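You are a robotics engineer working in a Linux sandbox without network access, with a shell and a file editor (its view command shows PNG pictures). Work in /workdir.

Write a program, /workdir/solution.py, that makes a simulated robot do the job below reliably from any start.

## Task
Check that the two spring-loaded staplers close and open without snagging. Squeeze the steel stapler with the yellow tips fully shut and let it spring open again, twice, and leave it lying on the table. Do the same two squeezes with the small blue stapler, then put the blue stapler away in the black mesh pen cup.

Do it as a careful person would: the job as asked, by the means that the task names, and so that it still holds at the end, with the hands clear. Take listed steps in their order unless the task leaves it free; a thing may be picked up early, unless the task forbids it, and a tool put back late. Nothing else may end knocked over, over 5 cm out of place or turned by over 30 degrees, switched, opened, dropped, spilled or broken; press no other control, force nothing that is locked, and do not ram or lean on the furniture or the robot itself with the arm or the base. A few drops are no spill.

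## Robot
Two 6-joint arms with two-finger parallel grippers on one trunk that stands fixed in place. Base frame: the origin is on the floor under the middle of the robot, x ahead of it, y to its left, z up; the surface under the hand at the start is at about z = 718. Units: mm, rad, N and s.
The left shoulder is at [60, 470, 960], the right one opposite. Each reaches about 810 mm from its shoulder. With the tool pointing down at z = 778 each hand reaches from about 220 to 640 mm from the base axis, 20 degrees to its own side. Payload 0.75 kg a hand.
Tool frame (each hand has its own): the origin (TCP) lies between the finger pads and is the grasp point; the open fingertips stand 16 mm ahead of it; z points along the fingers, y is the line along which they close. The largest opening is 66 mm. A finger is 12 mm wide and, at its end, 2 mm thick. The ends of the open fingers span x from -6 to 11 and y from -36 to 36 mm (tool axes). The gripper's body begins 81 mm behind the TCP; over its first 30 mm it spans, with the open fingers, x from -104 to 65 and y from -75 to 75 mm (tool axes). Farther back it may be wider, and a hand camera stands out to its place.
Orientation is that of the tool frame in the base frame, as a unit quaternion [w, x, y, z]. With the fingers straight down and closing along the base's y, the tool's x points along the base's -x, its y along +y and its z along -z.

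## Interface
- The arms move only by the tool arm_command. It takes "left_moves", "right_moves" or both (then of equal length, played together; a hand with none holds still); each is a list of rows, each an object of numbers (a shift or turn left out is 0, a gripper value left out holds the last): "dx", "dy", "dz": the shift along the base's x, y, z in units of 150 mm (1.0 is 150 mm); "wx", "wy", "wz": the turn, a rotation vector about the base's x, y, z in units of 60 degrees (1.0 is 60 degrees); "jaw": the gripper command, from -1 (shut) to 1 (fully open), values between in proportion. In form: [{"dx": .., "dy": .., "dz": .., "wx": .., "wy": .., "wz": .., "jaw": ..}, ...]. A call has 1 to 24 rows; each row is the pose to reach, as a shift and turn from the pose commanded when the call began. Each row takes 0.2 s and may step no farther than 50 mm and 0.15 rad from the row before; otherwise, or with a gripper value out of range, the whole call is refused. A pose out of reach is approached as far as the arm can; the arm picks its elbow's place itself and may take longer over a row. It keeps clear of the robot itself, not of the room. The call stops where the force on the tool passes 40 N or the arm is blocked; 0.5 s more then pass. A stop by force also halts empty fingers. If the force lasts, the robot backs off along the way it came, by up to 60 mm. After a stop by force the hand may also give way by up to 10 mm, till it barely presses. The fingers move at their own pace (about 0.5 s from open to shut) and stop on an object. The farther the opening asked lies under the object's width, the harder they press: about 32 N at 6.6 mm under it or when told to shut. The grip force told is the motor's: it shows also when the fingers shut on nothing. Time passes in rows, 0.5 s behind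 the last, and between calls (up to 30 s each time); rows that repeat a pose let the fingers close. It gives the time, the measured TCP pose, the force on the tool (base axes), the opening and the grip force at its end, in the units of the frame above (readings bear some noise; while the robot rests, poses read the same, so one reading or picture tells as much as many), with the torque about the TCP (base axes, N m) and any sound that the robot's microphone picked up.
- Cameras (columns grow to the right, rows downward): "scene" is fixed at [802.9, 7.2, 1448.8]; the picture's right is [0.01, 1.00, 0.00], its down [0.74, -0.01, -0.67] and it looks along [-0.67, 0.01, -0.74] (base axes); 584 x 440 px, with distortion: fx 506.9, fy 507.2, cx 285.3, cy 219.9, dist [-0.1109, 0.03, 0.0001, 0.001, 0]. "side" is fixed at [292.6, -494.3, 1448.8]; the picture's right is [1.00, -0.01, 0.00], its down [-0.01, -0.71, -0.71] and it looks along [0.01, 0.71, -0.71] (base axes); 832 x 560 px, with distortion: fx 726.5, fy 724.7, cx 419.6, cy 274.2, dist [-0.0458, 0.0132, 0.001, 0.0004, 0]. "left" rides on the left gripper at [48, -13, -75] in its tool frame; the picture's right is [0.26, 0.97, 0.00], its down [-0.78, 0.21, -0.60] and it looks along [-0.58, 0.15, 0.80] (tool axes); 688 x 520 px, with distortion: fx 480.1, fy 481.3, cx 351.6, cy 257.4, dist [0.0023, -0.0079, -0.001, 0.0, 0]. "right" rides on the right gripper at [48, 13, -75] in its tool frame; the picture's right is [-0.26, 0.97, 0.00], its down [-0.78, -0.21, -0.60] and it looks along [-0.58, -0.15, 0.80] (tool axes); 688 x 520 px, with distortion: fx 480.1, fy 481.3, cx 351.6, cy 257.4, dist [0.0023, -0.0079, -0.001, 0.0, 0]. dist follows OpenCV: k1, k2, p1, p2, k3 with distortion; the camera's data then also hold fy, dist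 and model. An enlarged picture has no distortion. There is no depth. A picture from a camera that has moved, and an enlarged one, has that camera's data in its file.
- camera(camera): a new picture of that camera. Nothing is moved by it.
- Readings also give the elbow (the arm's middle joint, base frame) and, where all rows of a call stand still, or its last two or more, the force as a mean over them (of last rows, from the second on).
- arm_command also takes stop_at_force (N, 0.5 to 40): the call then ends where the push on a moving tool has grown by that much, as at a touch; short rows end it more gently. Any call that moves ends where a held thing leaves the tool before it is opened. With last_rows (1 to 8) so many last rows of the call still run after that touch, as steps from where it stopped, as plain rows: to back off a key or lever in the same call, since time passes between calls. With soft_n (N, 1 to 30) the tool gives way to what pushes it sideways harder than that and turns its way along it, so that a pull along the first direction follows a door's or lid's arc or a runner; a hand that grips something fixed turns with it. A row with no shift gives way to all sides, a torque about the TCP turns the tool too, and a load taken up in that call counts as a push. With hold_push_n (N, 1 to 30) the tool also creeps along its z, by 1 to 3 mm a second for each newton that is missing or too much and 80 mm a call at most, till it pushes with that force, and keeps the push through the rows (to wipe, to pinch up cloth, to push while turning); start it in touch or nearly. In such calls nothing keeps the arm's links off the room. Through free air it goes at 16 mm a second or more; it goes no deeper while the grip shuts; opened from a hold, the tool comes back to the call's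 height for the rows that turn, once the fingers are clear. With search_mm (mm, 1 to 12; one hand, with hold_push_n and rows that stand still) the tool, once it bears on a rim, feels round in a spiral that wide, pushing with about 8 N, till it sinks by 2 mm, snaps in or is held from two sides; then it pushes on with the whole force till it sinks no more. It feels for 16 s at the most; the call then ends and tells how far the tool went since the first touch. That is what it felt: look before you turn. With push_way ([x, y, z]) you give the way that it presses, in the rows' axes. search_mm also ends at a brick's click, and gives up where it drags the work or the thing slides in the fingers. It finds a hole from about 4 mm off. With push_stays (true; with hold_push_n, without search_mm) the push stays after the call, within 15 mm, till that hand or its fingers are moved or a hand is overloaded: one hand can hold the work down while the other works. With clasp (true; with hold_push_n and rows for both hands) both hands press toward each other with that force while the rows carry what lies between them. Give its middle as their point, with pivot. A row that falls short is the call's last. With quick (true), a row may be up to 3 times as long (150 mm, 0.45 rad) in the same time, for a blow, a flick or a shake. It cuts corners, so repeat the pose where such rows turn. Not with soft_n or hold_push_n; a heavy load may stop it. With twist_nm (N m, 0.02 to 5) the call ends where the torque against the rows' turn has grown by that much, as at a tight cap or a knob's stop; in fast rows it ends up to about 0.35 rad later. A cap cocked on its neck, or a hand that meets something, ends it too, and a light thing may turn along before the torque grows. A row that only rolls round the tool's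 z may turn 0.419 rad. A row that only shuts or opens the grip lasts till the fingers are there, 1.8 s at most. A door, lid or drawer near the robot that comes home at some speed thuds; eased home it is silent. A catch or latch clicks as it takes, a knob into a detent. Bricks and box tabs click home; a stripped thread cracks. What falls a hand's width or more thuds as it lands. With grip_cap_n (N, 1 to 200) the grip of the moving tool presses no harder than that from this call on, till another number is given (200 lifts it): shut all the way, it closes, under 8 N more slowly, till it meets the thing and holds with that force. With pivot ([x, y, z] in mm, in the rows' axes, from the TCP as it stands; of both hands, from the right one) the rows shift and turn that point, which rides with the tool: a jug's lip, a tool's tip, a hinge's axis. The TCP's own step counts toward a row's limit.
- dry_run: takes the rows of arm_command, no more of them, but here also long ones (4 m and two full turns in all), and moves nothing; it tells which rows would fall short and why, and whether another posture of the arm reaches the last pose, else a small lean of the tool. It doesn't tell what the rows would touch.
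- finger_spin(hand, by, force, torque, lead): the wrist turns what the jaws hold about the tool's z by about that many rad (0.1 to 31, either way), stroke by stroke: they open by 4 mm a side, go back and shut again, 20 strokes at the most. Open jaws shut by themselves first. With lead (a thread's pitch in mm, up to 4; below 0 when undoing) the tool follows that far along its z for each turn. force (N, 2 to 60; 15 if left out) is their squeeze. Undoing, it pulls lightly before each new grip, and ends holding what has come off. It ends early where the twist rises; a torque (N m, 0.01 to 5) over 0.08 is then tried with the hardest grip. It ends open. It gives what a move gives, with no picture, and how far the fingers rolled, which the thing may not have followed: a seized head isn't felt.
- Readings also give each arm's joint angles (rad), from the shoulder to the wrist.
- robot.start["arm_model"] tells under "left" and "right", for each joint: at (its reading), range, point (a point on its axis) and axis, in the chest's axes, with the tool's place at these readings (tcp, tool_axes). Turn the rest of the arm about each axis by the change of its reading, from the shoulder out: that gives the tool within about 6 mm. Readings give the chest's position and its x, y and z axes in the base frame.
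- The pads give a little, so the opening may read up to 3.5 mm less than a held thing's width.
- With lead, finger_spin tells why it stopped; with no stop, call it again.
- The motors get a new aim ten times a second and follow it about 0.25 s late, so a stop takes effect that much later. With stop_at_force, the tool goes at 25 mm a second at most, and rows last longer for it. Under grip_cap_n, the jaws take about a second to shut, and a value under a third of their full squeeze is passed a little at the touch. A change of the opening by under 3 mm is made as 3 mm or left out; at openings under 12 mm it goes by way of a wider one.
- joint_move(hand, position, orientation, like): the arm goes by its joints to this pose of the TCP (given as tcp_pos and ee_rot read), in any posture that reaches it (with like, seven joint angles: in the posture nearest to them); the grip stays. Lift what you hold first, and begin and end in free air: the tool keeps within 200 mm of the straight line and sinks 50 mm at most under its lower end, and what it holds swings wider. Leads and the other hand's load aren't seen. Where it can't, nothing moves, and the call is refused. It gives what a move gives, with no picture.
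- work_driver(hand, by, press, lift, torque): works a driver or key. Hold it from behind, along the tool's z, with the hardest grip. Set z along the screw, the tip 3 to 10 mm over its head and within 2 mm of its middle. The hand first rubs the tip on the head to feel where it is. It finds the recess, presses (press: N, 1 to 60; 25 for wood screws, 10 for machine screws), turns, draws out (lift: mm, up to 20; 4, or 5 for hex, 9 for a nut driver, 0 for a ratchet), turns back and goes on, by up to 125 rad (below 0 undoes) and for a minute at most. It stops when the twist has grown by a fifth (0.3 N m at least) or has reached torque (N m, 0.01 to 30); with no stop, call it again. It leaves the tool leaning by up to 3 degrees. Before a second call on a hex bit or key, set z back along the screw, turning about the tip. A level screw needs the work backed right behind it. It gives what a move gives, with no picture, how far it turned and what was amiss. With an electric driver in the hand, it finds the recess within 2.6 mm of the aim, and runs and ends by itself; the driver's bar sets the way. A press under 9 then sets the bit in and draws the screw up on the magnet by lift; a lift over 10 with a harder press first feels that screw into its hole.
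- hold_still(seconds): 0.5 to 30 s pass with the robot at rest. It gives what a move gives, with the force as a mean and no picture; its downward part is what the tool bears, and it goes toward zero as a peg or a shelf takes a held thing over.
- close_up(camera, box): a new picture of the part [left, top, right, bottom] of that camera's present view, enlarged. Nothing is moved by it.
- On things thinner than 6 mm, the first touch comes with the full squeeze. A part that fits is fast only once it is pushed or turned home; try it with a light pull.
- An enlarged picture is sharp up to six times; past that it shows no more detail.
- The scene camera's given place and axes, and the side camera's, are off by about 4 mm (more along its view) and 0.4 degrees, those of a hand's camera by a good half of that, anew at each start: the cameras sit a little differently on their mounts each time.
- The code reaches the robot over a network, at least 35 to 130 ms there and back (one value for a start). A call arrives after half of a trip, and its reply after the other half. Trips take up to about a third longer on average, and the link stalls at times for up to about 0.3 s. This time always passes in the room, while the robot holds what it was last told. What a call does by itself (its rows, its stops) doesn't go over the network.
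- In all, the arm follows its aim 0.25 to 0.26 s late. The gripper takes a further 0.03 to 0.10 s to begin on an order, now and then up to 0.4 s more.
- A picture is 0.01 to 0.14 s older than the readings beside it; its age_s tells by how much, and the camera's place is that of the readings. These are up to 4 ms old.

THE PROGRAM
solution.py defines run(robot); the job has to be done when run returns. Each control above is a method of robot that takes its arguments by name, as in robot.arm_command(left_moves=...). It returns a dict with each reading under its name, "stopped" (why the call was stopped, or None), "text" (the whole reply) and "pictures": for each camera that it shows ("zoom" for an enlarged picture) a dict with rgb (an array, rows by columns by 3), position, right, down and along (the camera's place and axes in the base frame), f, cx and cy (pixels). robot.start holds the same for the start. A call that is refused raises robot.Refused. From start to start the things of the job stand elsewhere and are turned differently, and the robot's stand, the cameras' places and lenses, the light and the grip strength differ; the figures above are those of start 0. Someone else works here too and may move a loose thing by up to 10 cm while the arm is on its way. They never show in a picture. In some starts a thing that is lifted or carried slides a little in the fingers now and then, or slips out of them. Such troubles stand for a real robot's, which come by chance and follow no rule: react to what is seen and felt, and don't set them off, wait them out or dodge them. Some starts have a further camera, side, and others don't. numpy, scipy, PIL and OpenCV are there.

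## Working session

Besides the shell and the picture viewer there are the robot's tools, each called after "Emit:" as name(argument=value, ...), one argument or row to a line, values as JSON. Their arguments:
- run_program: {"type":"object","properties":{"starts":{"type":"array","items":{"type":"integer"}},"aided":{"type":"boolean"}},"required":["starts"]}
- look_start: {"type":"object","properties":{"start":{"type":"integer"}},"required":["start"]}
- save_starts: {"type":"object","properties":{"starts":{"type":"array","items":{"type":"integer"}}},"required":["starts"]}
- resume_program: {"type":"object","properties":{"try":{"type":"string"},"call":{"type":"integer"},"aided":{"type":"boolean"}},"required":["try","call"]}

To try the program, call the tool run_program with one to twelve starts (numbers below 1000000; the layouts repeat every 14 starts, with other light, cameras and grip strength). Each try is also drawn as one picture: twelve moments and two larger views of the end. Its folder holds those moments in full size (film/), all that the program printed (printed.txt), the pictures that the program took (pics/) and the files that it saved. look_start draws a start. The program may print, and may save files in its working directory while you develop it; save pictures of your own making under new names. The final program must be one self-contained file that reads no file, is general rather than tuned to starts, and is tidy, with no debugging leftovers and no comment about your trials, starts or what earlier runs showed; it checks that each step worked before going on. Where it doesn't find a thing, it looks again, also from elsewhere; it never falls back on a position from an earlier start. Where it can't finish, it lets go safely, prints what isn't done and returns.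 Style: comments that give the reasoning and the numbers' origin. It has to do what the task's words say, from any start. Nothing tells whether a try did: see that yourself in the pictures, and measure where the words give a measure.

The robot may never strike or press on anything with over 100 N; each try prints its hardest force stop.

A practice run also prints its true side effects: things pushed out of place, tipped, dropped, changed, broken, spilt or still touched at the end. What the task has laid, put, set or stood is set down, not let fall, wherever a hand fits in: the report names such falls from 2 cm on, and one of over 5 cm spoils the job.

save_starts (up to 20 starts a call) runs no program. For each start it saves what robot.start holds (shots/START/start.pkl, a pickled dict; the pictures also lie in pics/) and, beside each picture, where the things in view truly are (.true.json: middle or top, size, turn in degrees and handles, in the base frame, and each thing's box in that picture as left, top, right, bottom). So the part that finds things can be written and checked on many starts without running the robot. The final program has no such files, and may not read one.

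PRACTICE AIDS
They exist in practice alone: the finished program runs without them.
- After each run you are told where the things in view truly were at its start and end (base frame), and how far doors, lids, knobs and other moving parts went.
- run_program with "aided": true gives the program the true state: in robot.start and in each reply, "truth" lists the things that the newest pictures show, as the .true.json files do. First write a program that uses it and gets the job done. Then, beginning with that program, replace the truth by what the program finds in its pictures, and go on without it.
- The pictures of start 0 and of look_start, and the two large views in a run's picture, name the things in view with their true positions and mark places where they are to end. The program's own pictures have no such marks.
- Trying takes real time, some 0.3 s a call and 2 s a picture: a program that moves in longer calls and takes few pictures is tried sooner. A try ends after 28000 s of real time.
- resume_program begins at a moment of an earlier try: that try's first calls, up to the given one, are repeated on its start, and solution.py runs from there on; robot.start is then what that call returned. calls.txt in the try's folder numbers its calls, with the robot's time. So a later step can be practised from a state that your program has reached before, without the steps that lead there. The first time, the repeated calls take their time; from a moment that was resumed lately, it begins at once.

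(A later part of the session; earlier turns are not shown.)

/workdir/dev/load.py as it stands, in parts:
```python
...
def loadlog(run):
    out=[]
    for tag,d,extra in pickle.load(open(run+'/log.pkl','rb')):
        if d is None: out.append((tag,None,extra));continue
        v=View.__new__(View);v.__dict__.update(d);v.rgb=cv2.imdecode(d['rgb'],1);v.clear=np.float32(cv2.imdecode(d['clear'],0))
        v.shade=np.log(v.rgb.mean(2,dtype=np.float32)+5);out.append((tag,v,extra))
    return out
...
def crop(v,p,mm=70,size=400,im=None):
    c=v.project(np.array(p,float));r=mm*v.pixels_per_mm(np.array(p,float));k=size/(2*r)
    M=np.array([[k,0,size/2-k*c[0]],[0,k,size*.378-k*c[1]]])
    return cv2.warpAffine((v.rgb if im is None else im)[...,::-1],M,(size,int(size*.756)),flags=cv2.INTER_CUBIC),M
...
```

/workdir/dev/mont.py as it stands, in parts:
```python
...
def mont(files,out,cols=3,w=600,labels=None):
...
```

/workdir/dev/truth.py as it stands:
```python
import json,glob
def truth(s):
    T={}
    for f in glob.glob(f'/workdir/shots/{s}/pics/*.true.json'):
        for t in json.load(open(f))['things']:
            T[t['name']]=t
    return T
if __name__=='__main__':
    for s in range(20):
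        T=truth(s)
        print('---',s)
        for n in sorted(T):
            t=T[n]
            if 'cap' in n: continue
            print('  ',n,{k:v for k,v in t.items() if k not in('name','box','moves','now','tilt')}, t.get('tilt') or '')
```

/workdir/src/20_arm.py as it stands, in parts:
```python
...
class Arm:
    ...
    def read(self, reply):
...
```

```bash
cd /workdir && cat src/70_job.py; cat dev/dbg.py dev/load.py dev/brief.py dev/show.sh
```

```text
# --------------------------------------------------------------------------
# The job
# --------------------------------------------------------------------------

# Places, headings and leans from which the left hand's camera looks over the
# table; the right hand mirrors them. The differing headings bring out the
# joints' errors. The last is where an idle hand waits, out of the other's way.
SURVEY = [([340, 130, 1000], 90, 0.15), ([470, 190, 990], 30, 0.1),
          ([460, 150, 990], 175, 0.05), ([480, 310, 1000], 80, 0.2),
          ([330, 330, 1000], 120, -0.25)]


def survey_pose(arm, index):
    place, heading, lean = SURVEY[index]
    return (np.multiply(place, [1.0, arm.side, 1]),
            pointing_down(arm.side * np.radians(heading)) @ about_y(lean))


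class Job:
    TRIES = 5  # of each step, with a new look round between two of them

    def __init__(self, robot):
        self.robot = robot
        self.arms = [Arm(robot, "left"), Arm(robot, "right")]
        self.table = Table()
        self.fixed = {}  # each fixed camera's first view, which holds its fitted pose
        self.steel = Stapler("steel stapler", STEEL_PARTS, 2, self.table)
        self.blue = Stapler("blue stapler", BLUE_PARTS, 0, self.table)
        self.cup = Cup(self.table)
        self.room = None  # None while the things' places are in doubt
        self.taken_at = None  # the pose in which the blue stapler was picked up

    # Looking

    def fixed_views(self):
        views = []
        for name in ("scene", "side"):
            if name in self.robot.start["pictures"]:
                view = View(self.robot.camera(camera=name)["pictures"][name])
                first = self.fixed.setdefault(name, view)
                view.pos, view.rot = first.pos, first.rot
                views.append(view)
        return views

    def hand_view(self, arm):
        """A picture from the hand. Low or slanting ones show too little of the
        table to fix a pose; they keep the one the arm has learnt to expect."""
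        view = View(self.robot.camera(camera=arm.name)["pictures"][arm.name], arm)
        p0 = view.pos  #DBG
        overlooks = arm.tip[2] > self.table.z + CRUISE - 20 and view.rot[2, 2] < -0.45
        if overlooks and self.table.maps and self.table.register(view):
            arm.learn([view])
        dbg_view(view, arm.name, dbg_truth()); view.moved = view.pos - p0  #DBG
        return view

    def look_round(self):
        """Views of the whole table from all cameras; the first make its map."""
        for arm in self.arms:
            self.park(arm)
        taken = {arm: [] for arm in self.arms}
        for arm, index in itertools.product(self.arms, range(len(SURVEY))):
            self.travel(arm, *survey_pose(arm, index))
            taken[arm].append(self.hand_view(arm))
        views = sum(taken.values(), self.fixed_views())
        if not self.table.maps:
            linked = self.table.adjust(views)
            for arm in self.arms:
                arm.learn([view for view in taken[arm] if view in linked])
            dbg('linked', len(linked), len(views), round(self.table.z, 1))  #DBG
            # Three postures are the least that pin down an arm's errors.
            if min(len(arm.sightings) for arm in self.arms) < 3:
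                raise Trouble("the hands' pictures don't match the table's map")
            views = linked
        for view in views: dbg_view(view, 'survey')  #DBG
        return views

    def take_stock(self):
        """Look round and find all things anew. Returns the views."""
        views = self.look_round()
        things = [stapler for stapler in (self.steel, self.blue) if stapler.find(views)]
        if self.cup.find(views):
            things.append(self.cup)
        dbg_stock(self, things)  #DBG
        self.room = Room(views, self.table.z, things)
        return views

    def need(self, stapler):
        """The stapler's place must be known, and the cup's, to keep clear of it."""
        if self.room is None:
            self.take_stock()
        for thing in (stapler, self.cup):
            if thing not in self.room.things:
                raise Trouble(f"the {thing.name} was not found")

    def recheck(self, stapler, view, earlier=None):
        """Refit the stapler to a close view; it must be about where it was."""
        place, yaw = stapler.middle, stapler.yaw
        patches = [stapler.patch(view, place)]
        stapler.settle(patches, rough=True, keep_yaw=True)
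        overlap = stapler.settle(patches, keep_yaw=True)
        dbg('recheck', round(float(overlap), 2), stapler.middle - place, np.degrees([stapler.yaw - yaw, stapler.gape]), getattr(view, 'dbg', ''), view.moved)  #DBG
        # The plans leave room for 8 mm and 0.25 rad.
        if (overlap < stapler.MATCH or np.linalg.norm(stapler.middle - place) > 8
                or abs(stapler.yaw - yaw) > 0.25):
            raise Trouble(f"the {stapler.name} is not where it was seen before")
        if earlier:
            stapler.settle(patches + [stapler.patch(earlier, place)], keep_yaw=True)

    def look_closely(self, stapler, plan):
        """Go over the stapler, near a planned pose, and see that it is there."""
        arm = plan.arm
        for other in self.arms:
            if other is not arm:
                self.park(other)
        look = plan_look(arm, stapler.middle, self.table.z, arm.solve(plan.pos, plan.rot))
        arm.opening = FULL_OPENING
        self.travel(arm, look.pos, look.rot)
        view = self.hand_view(arm)
        self.recheck(stapler, view)
        return view

    # Moving

    def travel(self, arm, pos, rot):
        """Swing to a pose, raising the way where it would dip under its ends."""
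        least = min(lowest(arm.pos, arm.rot, arm.load), lowest(pos, rot, arm.load))
        path = []
        for posture in arm.swing_path(arm.joints, pos, rot):
            pos, rot = arm.pose(posture)
            path.append(arm.solve(pos + UP * max(least - lowest(pos, rot, arm.load), 0), rot))
        arm.follow(path)

    def rise(self, arm):
        pos = raised(arm.pos, arm.rot, self.table.z, arm.load)
        if pos[2] > arm.pos[2] + 5:
            arm.line(pos, arm.rot)

    def park(self, arm):
        pos, rot = survey_pose(arm, -1)
        if np.linalg.norm(arm.pos - pos) > 40:
            self.rise(arm)
            arm.opening = FULL_OPENING
            self.travel(arm, pos, rot)

    # Squeezing

    def squeeze(self, stapler):
        """Squeeze the stapler shut against the table and let it open, twice."""
        self.need(stapler)
        plan = plan_press(self.arms, self.room, stapler)
        arm, rot = plan.arm, plan.rot
        dbg_plan(self, 'press', plan, 0.0, [stapler])  #DBG

        def over_cap(height):
            return stapler.spot(SPRUNG) + height * UP - rot @ lowest_tip(rot)

        view = self.look_closely(stapler, plan)
        arm.opening = 0.0
        self.travel(arm, raised(over_cap(0), rot, self.table.z), rot)
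        # From 18 mm over the cap, the camera sees it past the shut fingers.
        arm.exactly(over_cap(18), rot)
        self.recheck(stapler, self.hand_view(arm), view)
        while stapler.squeezes < 2:
            gape = stapler.gape
            arm.exactly(over_cap(7), rot)
            self.press(arm, stapler, rot)
            arm.line(over_cap(18), rot, step=8)
            self.recheck(stapler, self.hand_view(arm))
            # A single view tells the gape to about a third.
            if stapler.gape < 0.6 * gape:
                raise Trouble(f"the {stapler.name} did not spring open")
        print(f"The {stapler.name} shut and sprang open twice without snagging.")
        self.rise(arm)

    def press(self, arm, stapler, rot):
        """From just over the cap, press it down to its stop and ease it up again.

        The arm is about as soft as the stapler's spring. So the aim sinks in
        steps of 3 mm, of which the cap follows a third or more until it is
        shut, and then none. The joints' give under the growing push is allowed
        for, or the fingers would wander outward and drag the stapler.
        """
        touch = lowest_tip(rot)
        top, shut = stapler.spot(SPRUNG), stapler.spot(0)
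        low_enough = shut[2] + 4.5  # the fingertips' height is known to about 3 mm
        give = arm.yielding(UP) ** 2 @ STIFFNESS  # mm per N
        opened, closed = (arm.solve(point - rot @ touch, rot) for point in (top, shut))
        # With the elbow's friction set for folding, it offsets the shoulder's
        # in the force reading; the other way they add up to a false 30 N.
        down = np.r_[(closed > opened)[:2], True, (closed > opened)[3:]]
        heights, way, sank, is_shut = [(arm.pos + arm.rot @ touch)[2]], [], 3, False
        while not is_shut and arm.force[2] < 38 and len(way) < 30:
            height = heights[-1] - np.clip(sank, 0, 3)
            push = max(height - heights[0] + 3 * len(heights), 0) / give
            aim = shut + (top - shut) * np.clip((height - shut[2]) / (top - shut)[2], 0, 1)
            way.append(arm.solve([*aim[:2], height] - rot @ touch, rot)
                       + arm.yielding(-push * UP))
            try:
                arm.bear(way[-1:], down)
            except Stopped:
                # The robot backs off by itself. If the cap had just stalled
                # down there, this was its stop, and the squeeze counts.
                stapler.squeezes += sank < 0.3 and heights[-1] < low_enough
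                dbg_pressed(stapler, sank < 0.3)  #DBG
                raise
            heights.append((arm.pos + arm.rot @ touch)[2])
            sank = heights[-2] - heights[-1]
            dbg_press(stapler, arm, push, heights, shut, (arm.pos + arm.rot @ touch - aim) @ stapler.rot)  #DBG
            # Three steps without travel are 8 N; near the 40 N stop fewer must do.
            steps = min(3 - np.digitize(np.linalg.norm(arm.force), (32, 36.5)), len(way))
            is_shut = heights[-1] < low_enough and heights[-1 - steps] - heights[-1] < 0.25 * steps
        stapler.squeezes += is_shut
        dbg_pressed(stapler, is_shut)  #DBG
        arm.bear(way[::-1], opened > closed)
        if not is_shut:
            raise Trouble(f"the {stapler.name} stuck {heights[-1] - shut[2]:.0f} mm from shut")

    # Putting away

    def put_away(self, stapler):
        """Put the stapler in the cup, and see that it lies there."""
        if self.room is None and self.in_cup(stapler):
            return
        self.need(stapler)
        arm = self.pick(stapler)
        self.lower_into_cup(arm, stapler)
        self.let_go(arm)
        if not self.in_cup(stapler):
            raise Trouble(f"the {stapler.name} is not seen in the cup")

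    def in_cup(self, stapler):
        """Look round: do several views put the stapler inside the standing cup?"""
        place, count = stapler.sighted(self.take_stock(), (15, 35, 60, 100))
        dbg('in cup?', place - self.cup.rim, count)  #DBG
        return (self.cup in self.room.things and count >= 2 and place[2] < self.cup.rim[2] - 20
                and np.linalg.norm((place - self.cup.rim)[:2]) < self.cup.scale * self.cup.RIM)

    def pick(self, stapler):
        """Lift the stapler by one end; returns the arm that has it."""
        plan = plan_grasp(self.arms, self.room, stapler, self.cup)
        arm, rot = plan.arm, plan.rot
        dbg_plan(self, 'grasp', plan, GRASP_OPENING, [stapler])  #DBG
        grip = (plan.pos + rot @ TIP - stapler.origin) @ stapler.rot

        def target():
            return stapler.origin + stapler.rot @ grip - rot @ TIP

        view = self.look_closely(stapler, plan)
        arm.opening = GRASP_OPENING
        self.travel(arm, raised(backed_off(target(), rot), rot, self.table.z), rot)
        arm.exactly(backed_off(target(), rot), rot)
        self.recheck(stapler, self.hand_view(arm), view)
        # The stop on the way shows the friction for this direction.
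        arm.exactly(target() - 10 * rot[:, 2], rot, step=6)
        arm.line(target(), rot, step=4)
        dbg('at grasp', grip, (arm.tip - target() - rot @ TIP) @ stapler.rot); dbg_held(self, arm)  #DBG
        self.taken_at = arm.pos, arm.rot
        arm.load = (stapler.points.reshape(-1, 3) - arm.pos) @ arm.rot
        arm.load[:, 1] -= arm.load[:, 1].mean()  # the jaws centre it
        stapler.handled = True
        arm.set_jaws(0.0)
        dbg_held(self, arm)  #DBG
        self.check_hold(arm)
        arm.line(arm.pos + 25 * UP, rot, step=8)
        self.hand_view(arm); dbg_held(self, arm)  #DBG
        self.check_hold(arm)
        self.rise(arm)
        return arm

    def holds(self, arm):
        # The stapler is 21 mm across, and the pads give by up to 3.5 mm.
        return arm.opening == 0 and -6 < arm.width - 21 * self.blue.scale < 4

    def check_hold(self, arm):
        if not self.holds(arm):
            raise Trouble(f"the jaws are {arm.width:.0f} mm apart, not the stapler's width")

    def lower_into_cup(self, arm, stapler):
        for _ in range(3):
            plan = plan_release(arm, self.room, stapler, self.cup, arm.load)
            dbg_plan(self, 'release', plan, 28.0, [self.blue, self.cup])  #DBG
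            above = over_cup(plan.pos, plan.rot, arm.load, self.cup)
            self.travel(arm, above, plan.rot)
            arm.exactly(above - 12 * UP, plan.rot)
            dbg_held(self, arm)  #DBG
            if not self.cup_has_moved():
                break
            self.rise(arm)
        else:
            raise Trouble("the cup does not stay in one place")
        self.check_hold(arm)
        arm.exactly(plan.pos + 12 * UP, plan.rot, step=8)
        arm.line(plan.pos, plan.rot, step=4)
        dbg('at release', arm.pos - plan.pos, arm.width); dbg_held(self, arm)  #DBG
        if self.cup_has_moved():
            raise Trouble("the cup is no longer under the hand")

    def cup_has_moved(self):
        rim = self.cup.rim
        found = self.cup.find(self.fixed_views() + [self.hand_view(arm) for arm in self.arms])
        dbg('cup', found, self.cup.dbg, self.cup.rim - rim)  #DBG
        return np.linalg.norm(self.cup.rim - rim) > 4

    def let_go(self, arm):
        """Open only as far as the cup has room for, and draw the fingers out."""
        arm.set_jaws(arm.width + RELEASE_PLAY)
        arm.load = NO_LOAD
        arm.line(arm.pos + 40 * UP, arm.rot, step=8)

    # The whole

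    def recover(self):
        """Set down what is held where it was taken, and bring the hands clear."""
        self.room = None
        for arm in self.arms:
            if len(arm.load) and arm.width > 5:
                pos, rot = self.taken_at
                if np.linalg.norm((arm.pos - pos)[:2]) > 15:
                    self.rise(arm)
                    self.travel(arm, raised(pos, rot, self.table.z, arm.load), rot)
                arm.exactly(pos + 10 * UP, rot)
                arm.line(pos, rot, step=4)
                self.let_go(arm)
            arm.load = NO_LOAD
            self.park(arm)

    def attempt(self, step, stapler):
        troubles = (Trouble, self.robot.Refused)
        for _ in range(self.TRIES):
            try:
                step(stapler)
                return True
            except troubles as trouble:
                print(f"Trouble: {trouble}.")
                dbg('TROUBLE', trouble)  #DBG
            for _ in range(self.TRIES):
                with contextlib.suppress(*troubles):
                    self.recover()
                    break
        return False

    def run(self):
        steps = [("squeezing the steel stapler twice", self.squeeze, self.steel),
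                 ("squeezing the blue stapler twice", self.squeeze, self.blue),
                 ("putting the blue stapler in the pen cup", self.put_away, self.blue)]
        while steps and self.attempt(*steps[0][1:]):
            print(f"Done: {steps.pop(0)[0]}.")
        for what, _, _ in steps:
            print(f"Not done: {what}.")


def run(robot):
    robot = dbg_wrap(robot)  #DBG
    Job(robot).run()


import pickle
np.set_printoptions(precision=1,suppress=True,linewidth=200)
LOG=[];TRUTH={};CLOCK=[0];TEXT=[]
def dbg(*a): TEXT.append(f'{CLOCK[0]:4.0f} '+' '.join(map(str,a)))
def dbg_wrap(robot):
    LOG.clear();TRUTH.clear();TEXT.clear()
    def note(r):
        for t in r.get('truth') or []: TRUTH[t['name']]=t
        CLOCK[0]=r.get('clock',CLOCK[0]);return r
    note(robot.start)
    class W:
        def __getattr__(s,n):
            f=getattr(robot,n)
            return (lambda **k:note(f(**k))) if n in('arm_command','camera','close_up','joint_move','hold_still') else f
    return W()
def dbg_truth(): return dict(TRUTH)
def dbg_name(st): return 'small '*('blue' in st.name)+st.name
def dbg_reply(arm,reply):
    odd=[l for l in reply['text'].split('\n') if not l.startswith(('left_','right_','chest','clock','left joints','right joints','stops so far'))]
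    if odd: dbg('   !!',arm.name,odd,arm.force,round(arm.stretch(arm.pos,arm.rot)),arm.tip,arm.width)
def dbg_save(): pickle.dump(LOG,open('log.pkl','wb'));open('log.txt','w').write('\n'.join(TEXT)+'\n')
def dbg_view(v,tag,extra=None):
    d={k:x for k,x in v.__dict__.items() if k not in('shade','rgb','clear') and not k.startswith('_')}
    d['rgb']=cv2.imencode('.jpg',v.rgb,[1,97,cv2.IMWRITE_JPEG_SAMPLING_FACTOR,cv2.IMWRITE_JPEG_SAMPLING_FACTOR_444])[1];d['clear']=cv2.imencode('.png',np.uint8(v.clear))[1];d['clock']=CLOCK[0]
    LOG.append((tag,d,extra))
def dbg_stock(job,things):
    LOG.append(('z',None,job.table.z))
    for st in (job.steel,job.blue):
        if hasattr(st,'dbg'): dbg(st.name,st in things,st.origin,np.degrees([st.yaw,st.gape]),round(st.scale,3),st.lie,st.dbg)
    dbg('cup',job.cup.dbg,job.cup.rim,job.cup.scale)
def dbg_plan(job,what,p,opening,ignore):
    dbg('PLAN',what,p.arm.name,f'cost {p.cost:.0f} tilt {np.degrees(np.arccos(min(1,-p.rot[2,2]))):.0f} D {p.arm.stretch(p.pos,p.rot):.0f} gap {job.room.clearance(p.pos,p.rot,opening,ignore):.0f}',p.arm.solve(p.pos,p.rot)[3:])
PR=[]
def dbg_press(st,arm,push,h,shut,off):
    PR.append((push,h[-1]-shut[2],off,arm.force,TRUTH.get(dbg_name(st)+' arm',{}).get('now',-1),TRUTH.get(dbg_name(st),{}).get('tilt',-1),'thud' in arm.reply['text']))
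    dbg(f'   push {push:4.1f} h {h[-1]-shut[2]:5.1f} sank {h[-2]-h[-1]:4.1f}',off[:2],arm.force,TRUTH.get(dbg_name(st)+' arm',{}).get('now',''),TRUTH.get(dbg_name(st),{}).get('tilt',''),TRUTH.get(dbg_name(st),{}).get('centre','')[:2])
def dbg_held(job,arm):
    if TRUTH:
        t=TRUTH['small blue stapler arm'];dbg('held',(t['pivot']-arm.pos)@arm.rot,(t['handles'][0]-arm.pos)@arm.rot,t['now'],arm.width)
def dbg_pressed(st,ok):
    dbg('PRESSED',st.name[:5],bool(ok),f'n {len(PR)} push {PR[-1][0]:.0f} Fz {PR[-1][3][2]:.0f} Fmax {max(np.linalg.norm(p[3]) for p in PR):.0f} h {PR[-1][1]:.1f}',-np.diff([p[1] for p in PR])[-5:],'off',np.abs([p[2][:2] for p in PR]).max(0),'thud' if any(p[6] for p in PR) else '-',*([f'ang {max(p[4] for p in PR)} tilt {max(p[5] for p in PR)}'] if TRUTH else []));PR.clear()
_run=run
def run(robot):
    try: _run(robot)
    finally: dbg_save()
import sys,glob,pickle,time,types
sys.path.insert(0,'/workdir/dev')
for f in sorted(glob.glob('/workdir/src/*.py')): exec(compile(open(f).read(),f,'exec'))
from mont import mont
from truth import truth
np.set_printoptions(precision=1,suppress=True,linewidth=170)
def fake(pos,rot,width,name='right'): return types.SimpleNamespace(pos=pos,rot=rot,width=width,name=name)
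def startviews(s):
    S=pickle.load(open(f'/workdir/shots/{s}/start.pkl','rb'));V=[]
    for c in ['scene','side','left','right']:
        a=None
        if c in('left','right'):
            w,x,y,z=S[c+'_ee_rot'];a=fake(np.array(S[c+'_tcp_pos']),Rotation.from_quat([x,y,z,w]).as_matrix(),66,c)
        if c in S['pictures']: V.append(View(S['pictures'][c],a))
    return V
def mkarm(s,name):
    S=pickle.load(open(f'/workdir/shots/{s}/start.pkl','rb'))
    a=Arm.__new__(Arm);a.name=name;a.side=1 if name=='left' else -1;a.shoulder=np.array([60,470*a.side,960.]);a.read(S);return a
def loadlog(run):
    out=[]
    for tag,d,extra in pickle.load(open(run+'/log.pkl','rb')):
        if d is None: out.append((tag,None,extra));continue
        v=View.__new__(View);v.__dict__.update(d);v.rgb=cv2.imdecode(d['rgb'],1);v.clear=np.float32(cv2.imdecode(d['clear'],0))
        v.shade=np.log(v.rgb.mean(2,dtype=np.float32)+5);out.append((tag,v,extra))
    return out
DATA={0:'runs/011_start0',**{s:f'runs/012_start{s}' for s in range(1,8)},**{s:f'runs/013_start{s}' for s in (8,9,10,11,12,13,16,18,19)}}
def crop(v,p,mm=70,size=400,im=None):
    c=v.project(np.array(p,float));r=mm*v.pixels_per_mm(np.array(p,float));k=size/(2*r)
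    M=np.array([[k,0,size/2-k*c[0]],[0,k,size*.378-k*c[1]]])
    return cv2.warpAffine((v.rgb if im is None else im)[...,::-1],M,(size,int(size*.756)),flags=cv2.INTER_CUBIC),M
def mkarm(s,name):
    S=pickle.load(open(f'/workdir/shots/{s}/start.pkl','rb'));return Arm(types.SimpleNamespace(start=S),name)
def world(s):
    L=loadlog(DATA[s]);z=[e for t,v,e in L if t=='z'][0];V=[v for t,v,e in L if t in('fixed','survey')]
    tb=Table();tb.z=z;st=Stapler('steel',STEEL_PARTS,2,tb);bl=Stapler('blue',BLUE_PARTS,0,tb);c=Cup(tb)
    assert st.find(V) and bl.find(V) and c.find(V),(st.dbg,bl.dbg)
    return [mkarm(s,'left'),mkarm(s,'right')],Room(V,z,(st,bl,c)),st,bl,c
def tilt(r): return round(np.degrees(np.arccos(np.clip(-r[2,2],-1,1))))
import sys,re
for d in sys.argv[1:]:
    L=open(d+'/log.txt').read().split('\n');print('==',d[5:])
    rc=[float(l.split()[2]) for l in L if ' recheck ' in l]
    for l in L:
        if 'PRESSED' in l: l=re.sub(r'\s+',' ',l.replace('PRESSED','P'));print(l) if ('False' in l or 'ang 13.0' not in l and 'ang' in l or int(re.search(r'Fmax (\d+)',l)[1])>36 or abs(float(re.search(r' h (\S+)',l)[1]))>2.5 or re.search(r'tilt ([4-9]|\d\d)',l) or 'thud' not in l) else 0
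        elif 'TROUBLE' in l or ('!!' in l and "['heard: thud']" not in l): print(l[:230])
    print('   presses',sum('PRESSED' in l for l in L),'min overlap',min(rc,default=0),'cup',[l.split()[3] for l in L if ' cup True' in l or ' cup False' in l],*[re.sub(r'\s+',' ',l[9:]) for l in L if 'PLAN grasp' in l or 'PLAN release' in l])
    H=[re.sub(r'\s+',' ',l[10:]) for l in L if ' held ' in l]
    if len(H)>1: print('   ',H[1],'->',H[-1])
for d in "$@"; do echo "== $d"; grep -v '   push \|heard: thud.\] ' $d/log.txt | cut -c1-170; done
```

```bash
cd /workdir && ls runs/018_start1 runs/018_start1/film | head -60; sh dev/show.sh runs/018_start1 | tail -50; cat dev/mont.py dev/truth.py
```

```text
runs/018_start1:
calls.txt
film
film.png
log.pkl
log.txt
pics
printed.txt
solution.py

runs/018_start1/film:
00_0s.png
01_24s.png
02_53s.png
03_83s.png
04_106s.png
05_132s.png
06_158s.png
07_201s.png
08_252s.png
09_312s.png
10_378s.png
11_427s.png
== runs/018_start1
  53 linked 12 12 712.7
  53 steel stapler True [427.2 137.6 712.7] [274.7  11.6] 0.986 0 (9, [(0.78, 274), (0.78, 275), (0.77, 274), (0.61, 242)])
  53 blue stapler True [ 529.2 -109.7  712.7] [214.1  12.9] 0.963 0 (11, [(0.9, 214), (0.9, 214), (0.8, 34), (0.8, 34)])
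  53 cup 0.68 [625.  -67.  803.4] 0.9500000000000001
  53 PLAN press left cost 0 tilt 0 D 517 gap 70 [0.  1.  2.2]
  72 recheck 0.78 [-0.3  0.3 -2. ] [0.  8.5] (167, 150, 0.25) [ 0.1  1.1 -0.1]
  79 recheck 0.84 [-1.4  0.3 -0.6] [0.  7.5]  [0. 0. 0.]
 100 PRESSED steel True n 20 push 30 Fz 28 Fmax 30 h 0.1 [ 0.8  0.9  0.5  0.1 -0. ] off [1.7 1.7] thud ang 13.0 tilt 0
 106 recheck 0.84 [-0.2 -0.7  0.8] [0.1 9.1]  [0. 0. 0.]
 128 PRESSED steel True n 22 push 33 Fz 30 Fmax 32 h -0.1 [ 0.2  0.6  0.5 -0.   0. ] off [2.2 1. ] thud ang 13.0 tilt 0
 135 recheck 0.83 [-0.7 -0.1  1.3] [ 0.2 11.1]  [0. 0. 0.]
 137 PLAN press right cost 5 tilt 12 D 528 gap 36 [0.  0.8 1.6]
 150 recheck 0.96 [-0.3 -0.   0.4] [-0.6 15.2] (246, 221, 0.24) [-0.1  0.4 -0.1]
 157 recheck 0.96 [ 0.3 -0.2 -0.1] [ 0.1 14.5]  [0. 0. 0.]
 176 PRESSED blue  True n 21 push 27 Fz 32 Fmax 33 h -1.2 [0.6 0.5 0.2 0.1 0.1] off [5.1 0.3] thud ang 13.0 tilt 1
 183 recheck 0.95 [-5.7 -4.6 -0.1] [ 0.1 13.5]  [0. 0. 0.]
 202 PRESSED blue  True n 18 push 23 Fz 26 Fmax 27 h -0.8 [ 0.3  0.9  0.4  0.1 -0. ] off [5.  0.8] thud ang 13.0 tilt 1
 208 recheck 0.97 [-3.5 -2.5 -0. ] [ 0.  13.5]  [0. 0. 0.]
 210 PLAN grasp right cost 74 tilt 12 D 556 gap 33 [-0.   0.9  0.1]
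 214 recheck 0.95 [-0.   0.3 -0.4] [-0.2 11.5] (214, 191, 0.2) [ 0.4  0.1 -0.2]
 220 recheck 0.95 [-0.8 -0.4  0.1] [ 0.  12.2]  [0. 0. 0.]
 224 at grasp [-17.8   0.   10.6] [1.1 0.2 0.2]
 224 held [-8.2 -1.4 15.6] [25.7 -1.  -9.8] -0.0 41.6
 225 held [-7.3 -2.3 15.4] [26.  -1.  -9.9] -0.0 18.5
 227 held [-7.5 -1.8 14.6] [25.8 -1.9 -9.4] -0.0 18.5
 230    !! right ['stopped in row 7 (right hand): the held thing left the tool; the commanded pose is now the measured one'] [-2.9 -2.7 -1.5] 568 [ 532.3 -110.4  867.8] 0
 230 TROUBLE the right arm stopped: stopped in row 7 (right hand): the held thing left the tool; the commanded pose is now the measured one
 278 steel stapler True [428.4 136.7 712.7] [273.5  11.4] 0.991 0 (7, [(0.75, 273), (0.75, 274), (0.75, 275), (0.73, 267)])
 278 blue stapler False [ 615.4 -171.5  712.7] [36.3 19.1] 0.912 0 (8, [(0.38, 15), (0.39, 15), (0.38, 199), (0.4, 36)])
 278 cup 0.68 [625.  -66.  803.4] 0.9500000000000001
 278 in cup? [ -25.  -114.   -75.7] 8
 278 TROUBLE the blue stapler was not found
 328 steel stapler True [427.9 136.7 712.7] [274.3  11.4] 0.992 0 (7, [(0.74, 275), (0.74, 275), (0.74, 274), (0.7, 261)])
 328 blue stapler False [ 617.  -176.3  712.7] [15.8 18. ] 0.903 0 (8, [(0.39, 15), (0.39, 198), (0.4, 16), (0.4, 212)])
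 328 cup 0.67 [625.  -66.  803.4] 0.9500000000000001
 328 in cup? [ -25.  -114.   -75.7] 8
 328 TROUBLE the blue stapler was not found
 377 steel stapler True [427.8 136.9 712.7] [274.6  11.4] 0.995 0 (7, [(0.75, 276), (0.75, 276), (0.75, 275), (0.75, 271)])
 377 blue stapler False [ 617.3 -176.2  712.7] [15.6 18.5] 0.905 0 (7, [(0.4, 211), (0.4, 16), (0.39, 198), (0.4, 16)])
 377 cup 0.67 [625.  -66.  803.4] 0.9500000000000001
 377 in cup? [ -25.  -114.   -75.7] 7
 377 TROUBLE the blue stapler was not found
 426 steel stapler True [427.8 137.  712.7] [274.4  11.3] 0.998 0 (7, [(0.75, 275), (0.75, 275), (0.75, 274), (0.72, 265)])
 426 blue stapler False [ 617.  -177.   712.7] [13.3 16.7] 0.901 0 (7, [(0.39, 14), (0.38, 197), (0.4, 13), (0.39, 211)])
 426 cup 0.67 [625.  -66.  803.4] 0.9500000000000001
 426 in cup? [ -25.  -114.   -75.7] 7
 426 TROUBLE the blue stapler was not found
import sys,cv2,numpy as np,os
def mont(files,out,cols=3,w=600,labels=None):
    ims=[]
    for i,f in enumerate(files):
        im=cv2.imread(f) if isinstance(f,str) else f
        h=int(w*0.756);k=min(w/im.shape[1],h/im.shape[0])
        im=cv2.resize(im,None,fx=k,fy=k,interpolation=cv2.INTER_AREA if k<1 else cv2.INTER_CUBIC)
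        c=np.zeros((h,w,3),np.uint8);c[:min(h,im.shape[0]),:min(w,im.shape[1])]=im[:h,:w]
        t=labels[i] if labels else (f.replace('runs/','').replace('/pics','') if isinstance(f,str) else '')
        cv2.putText(c,t,(4,16),0,.5,(0,255,255),1);ims.append(c)
    while len(ims)%cols: ims.append(ims[0]*0)
    cv2.imwrite(out,np.vstack([np.hstack(ims[i:i+cols]) for i in range(0,len(ims),cols)]))
if __name__=='__main__':
    mont(sys.argv[4:],sys.argv[1],int(sys.argv[2]),int(sys.argv[3]))
import json,glob
def truth(s):
    T={}
    for f in glob.glob(f'/workdir/shots/{s}/pics/*.true.json'):
        for t in json.load(open(f))['things']:
            T[t['name']]=t
    return T
if __name__=='__main__':
    for s in range(20):
        T=truth(s)
        print('---',s)
        for n in sorted(T):
            t=T[n]
            if 'cap' in n: continue
            print('  ',n,{k:v for k,v in t.items() if k not in('name','box','moves','now','tilt')}, t.get('tilt') or '')
```

```bash
cd /workdir && cat > /tmp/a.py <<'E'
exec(open('dev/load.py').read())
L=loadlog('runs/018_start1')
V=[v for t,v,e in L if t=='survey'][12:24]
mont([crop(v,[608,-179,742],80)[0] for v in V],'/tmp/m.png',4,400)
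T=[e for t,v,e in L if isinstance(e,dict)][-1]
for k,t in T.items():
    if 'blue' in k or 'purple' in k: print(t)
E
python3 /tmp/a.py
```

```text
{'name': 'small blue stapler arm', 'centre': [600.0, -184.0, 742.0], 'handles': [[591.0, -190.0, 757.0]], 'moves': 'turns', 'axis': [-0.52, 0.85, 0.0], 'pivot': [604.0, -181.0, 718.0], 'now': -0.0, 'shut_open': [0.0, 13.0]}
{'name': 'small blue stapler', 'centre': [608.0, -179.0, 742.0], 'size': [58.0, 20.0, 20.0], 'yaw': 32.0, 'tilt': 88, 'foot_top_z': [712.0, 771.0]}
{'name': 'small purple bottle cap', 'centre': [644.0, -151.0, 775.0], 'size': [16.0, 16.0, 13.0], 'yaw': -85.0, 'tilt': 0, 'foot_top_z': [768.0, 782.0]}
{'name': 'small purple bottle', 'centre': [644.0, -151.0, 745.0], 'size': [25.0, 25.0, 66.0], 'yaw': -85.0, 'tilt': 0, 'foot_top_z': [712.0, 778.0]}
```

View /tmp/m.png

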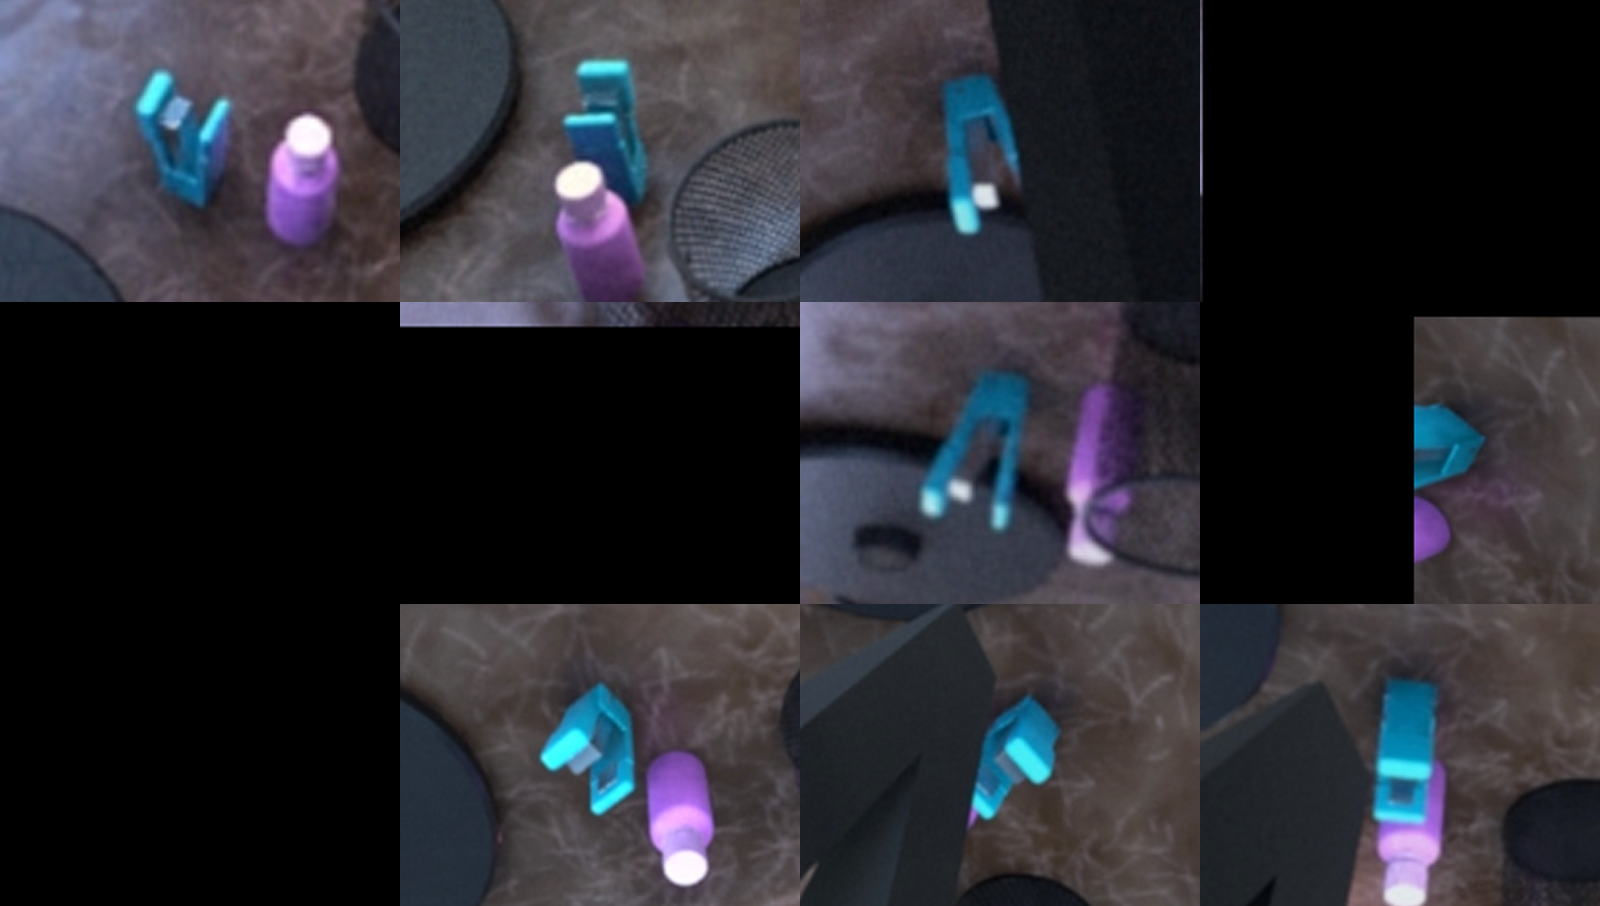

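```bash
cd /workdir && python3 dev/truth.py | head -32; python3 dev/mont.py /tmp/m.png 3 580 shots/{1,2,3,5,7,12}/pics/000_scene.png
```

```text
--- 0
   black mesh pen cup {'centre': [460.0, -48.0, 766.0], 'size': [80.0, 80.0, 96.0], 'yaw': -163.0, 'foot_top_z': [718.0, 814.0]} 
   small blue stapler {'centre': [346.0, -30.0, 728.0], 'size': [61.0, 21.0, 21.0], 'yaw': -55.0, 'foot_top_z': [718.0, 739.0]} 
   small blue stapler arm {'centre': [346.0, -30.0, 739.0], 'handles': [[355.0, -43.0, 751.0]], 'axis': [0.82, 0.57, 0.0], 'pivot': [332.0, -10.0, 733.0], 'shut_open': [0.0, 13.0]} 
   small purple bottle {'centre': [451.0, -183.0, 753.0], 'size': [27.0, 27.0, 70.0], 'yaw': -85.0, 'foot_top_z': [718.0, 788.0]} 
   steel stapler {'centre': [371.0, 120.0, 728.0], 'size': [92.0, 17.0, 21.0], 'yaw': -84.0, 'foot_top_z': [718.0, 739.0]} 
   steel stapler arm {'centre': [370.0, 119.0, 743.0], 'handles': [[373.0, 89.0, 758.0]], 'axis': [1.0, 0.1, 0.0], 'pivot': [366.0, 159.0, 733.0], 'shut_open': [0.0, 13.0]} 
   tiny off-white bottle {'centre': [515.0, 114.0, 742.0], 'size': [25.0, 25.0, 48.0], 'yaw': -85.0, 'foot_top_z': [718.0, 766.0]} 
   white fluted cup {'centre': [466.0, 240.0, 755.0], 'size': [73.0, 71.0, 75.0], 'yaw': -85.0, 'foot_top_z': [718.0, 793.0]} 
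--- 1
   black mesh pen cup {'centre': [629.0, -66.0, 758.0], 'size': [77.0, 77.0, 92.0], 'yaw': 15.0, 'foot_top_z': [712.0, 804.0]} 
   small blue stapler {'centre': [533.0, -109.0, 722.0], 'size': [58.0, 20.0, 20.0], 'yaw': -146.0, 'foot_top_z': [712.0, 732.0]} 
   small blue stapler arm {'centre': [533.0, -109.0, 732.0], 'handles': [[521.0, -118.0, 744.0]], 'axis': [0.55, -0.83, 0.0], 'pivot': [553.0, -96.0, 726.0], 'shut_open': [0.0, 13.0]} 
   steel stapler {'centre': [431.0, 138.0, 722.0], 'size': [88.0, 16.0, 20.0], 'yaw': -85.0, 'foot_top_z': [712.0, 732.0]} 
   steel stapler arm {'centre': [431.0, 138.0, 736.0], 'handles': [[433.0, 109.0, 750.0]], 'axis': [1.0, 0.09, 0.0], 'pivot': [428.0, 177.0, 726.0], 'shut_open': [0.0, 13.0]} 
   white fluted cup {'centre': [526.0, 260.0, 750.0], 'size': [73.0, 71.0, 75.0], 'yaw': -85.0, 'foot_top_z': [712.0, 787.0]} 
--- 2
   black mesh pen cup {'centre': [501.0, -122.0, 767.0], 'size': [85.0, 85.0, 102.0], 'yaw': 100.0, 'foot_top_z': [716.0, 817.0]} 
   small blue stapler {'centre': [353.0, -209.0, 727.0], 'size': [64.0, 22.0, 22.0], 'yaw': 26.0, 'foot_top_z': [716.0, 737.0]} 
   small blue stapler arm {'centre': [352.0, -209.0, 738.0], 'handles': [[368.0, -202.0, 750.0]], 'axis': [-0.44, 0.9, 0.0], 'pivot': [329.0, -220.0, 731.0], 'shut_open': [0.0, 13.0]} 
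   small purple bottle {'centre': [415.0, -242.0, 749.0], 'size': [26.0, 26.0, 67.0], 'yaw': -97.0, 'foot_top_z': [716.0, 783.0]} 
   steel stapler {'centre': [442.0, 63.0, 727.0], 'size': [98.0, 18.0, 22.0], 'yaw': -97.0, 'foot_top_z': [716.0, 737.0]} 
   steel stapler arm {'centre': [442.0, 63.0, 742.0], 'handles': [[438.0, 31.0, 758.0]], 'axis': [0.99, -0.12, 0.0], 'pivot': [447.0, 105.0, 731.0], 'shut_open': [0.0, 13.0]} 
   tiny off-white bottle {'centre': [540.0, 35.0, 739.0], 'size': [24.0, 24.0, 46.0], 'yaw': -97.0, 'foot_top_z': [716.0, 762.0]} 
   white fluted cup {'centre': [560.0, 164.0, 753.0], 'size': [73.0, 71.0, 75.0], 'yaw': -97.0, 'foot_top_z': [716.0, 790.0]} 
--- 3
   black mesh pen cup {'centre': [546.0, -45.0, 772.0], 'size': [81.0, 81.0, 97.0], 'yaw': -64.0, 'foot_top_z': [724.0, 820.0]} 
   kettle base {'centre': [491.0, -363.0, 737.0], 'size': [161.0, 161.0, 27.0], 'yaw': -96.0, 'foot_top_z': [724.0, 751.0]} 
   small blue stapler {'centre': [330.0, -47.0, 734.0], 'size': [61.0, 21.0, 21.0], 'yaw': 61.0, 'foot_top_z': [724.0, 744.0]} 
   small blue stapler arm {'centre': [330.0, -47.0, 745.0], 'handles': [[337.0, -33.0, 756.0]], 'axis': [-0.87, 0.49, 0.0], 'pivot': [318.0, -68.0, 738.0], 'shut_open': [0.0, 13.0]} 
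   small purple bottle {'centre': [536.0, -207.0, 759.0], 'size': [27.0, 27.0, 71.0], 'yaw': -96.0, 'foot_top_z': [724.0, 794.0]} 
   steel stapler {'centre': [372.0, 118.0, 734.0], 'size': [93.0, 17.0, 21.0], 'yaw': -96.0, 'foot_top_z': [724.0, 744.0]} Traceback (most recent call last):
  File "/workdir/dev/truth.py", line 15, in <module>
    print('  ',n,{k:v for k,v in t.items() if k not in('name','box','moves','now','tilt')}, t.get('tilt') or '')
    ~~~~~^^^^^^^^^^^^^^^^^^^^^^^^^^^^^^^^^^^^^^^^^^^^^^^^^^^^^^^^^^^^^^^^^^^^^^^^^^^^^^^^^^^^^^^^^^^^^^^^^^^^^^^
BrokenPipeError: [Errno 32] Broken pipe
```

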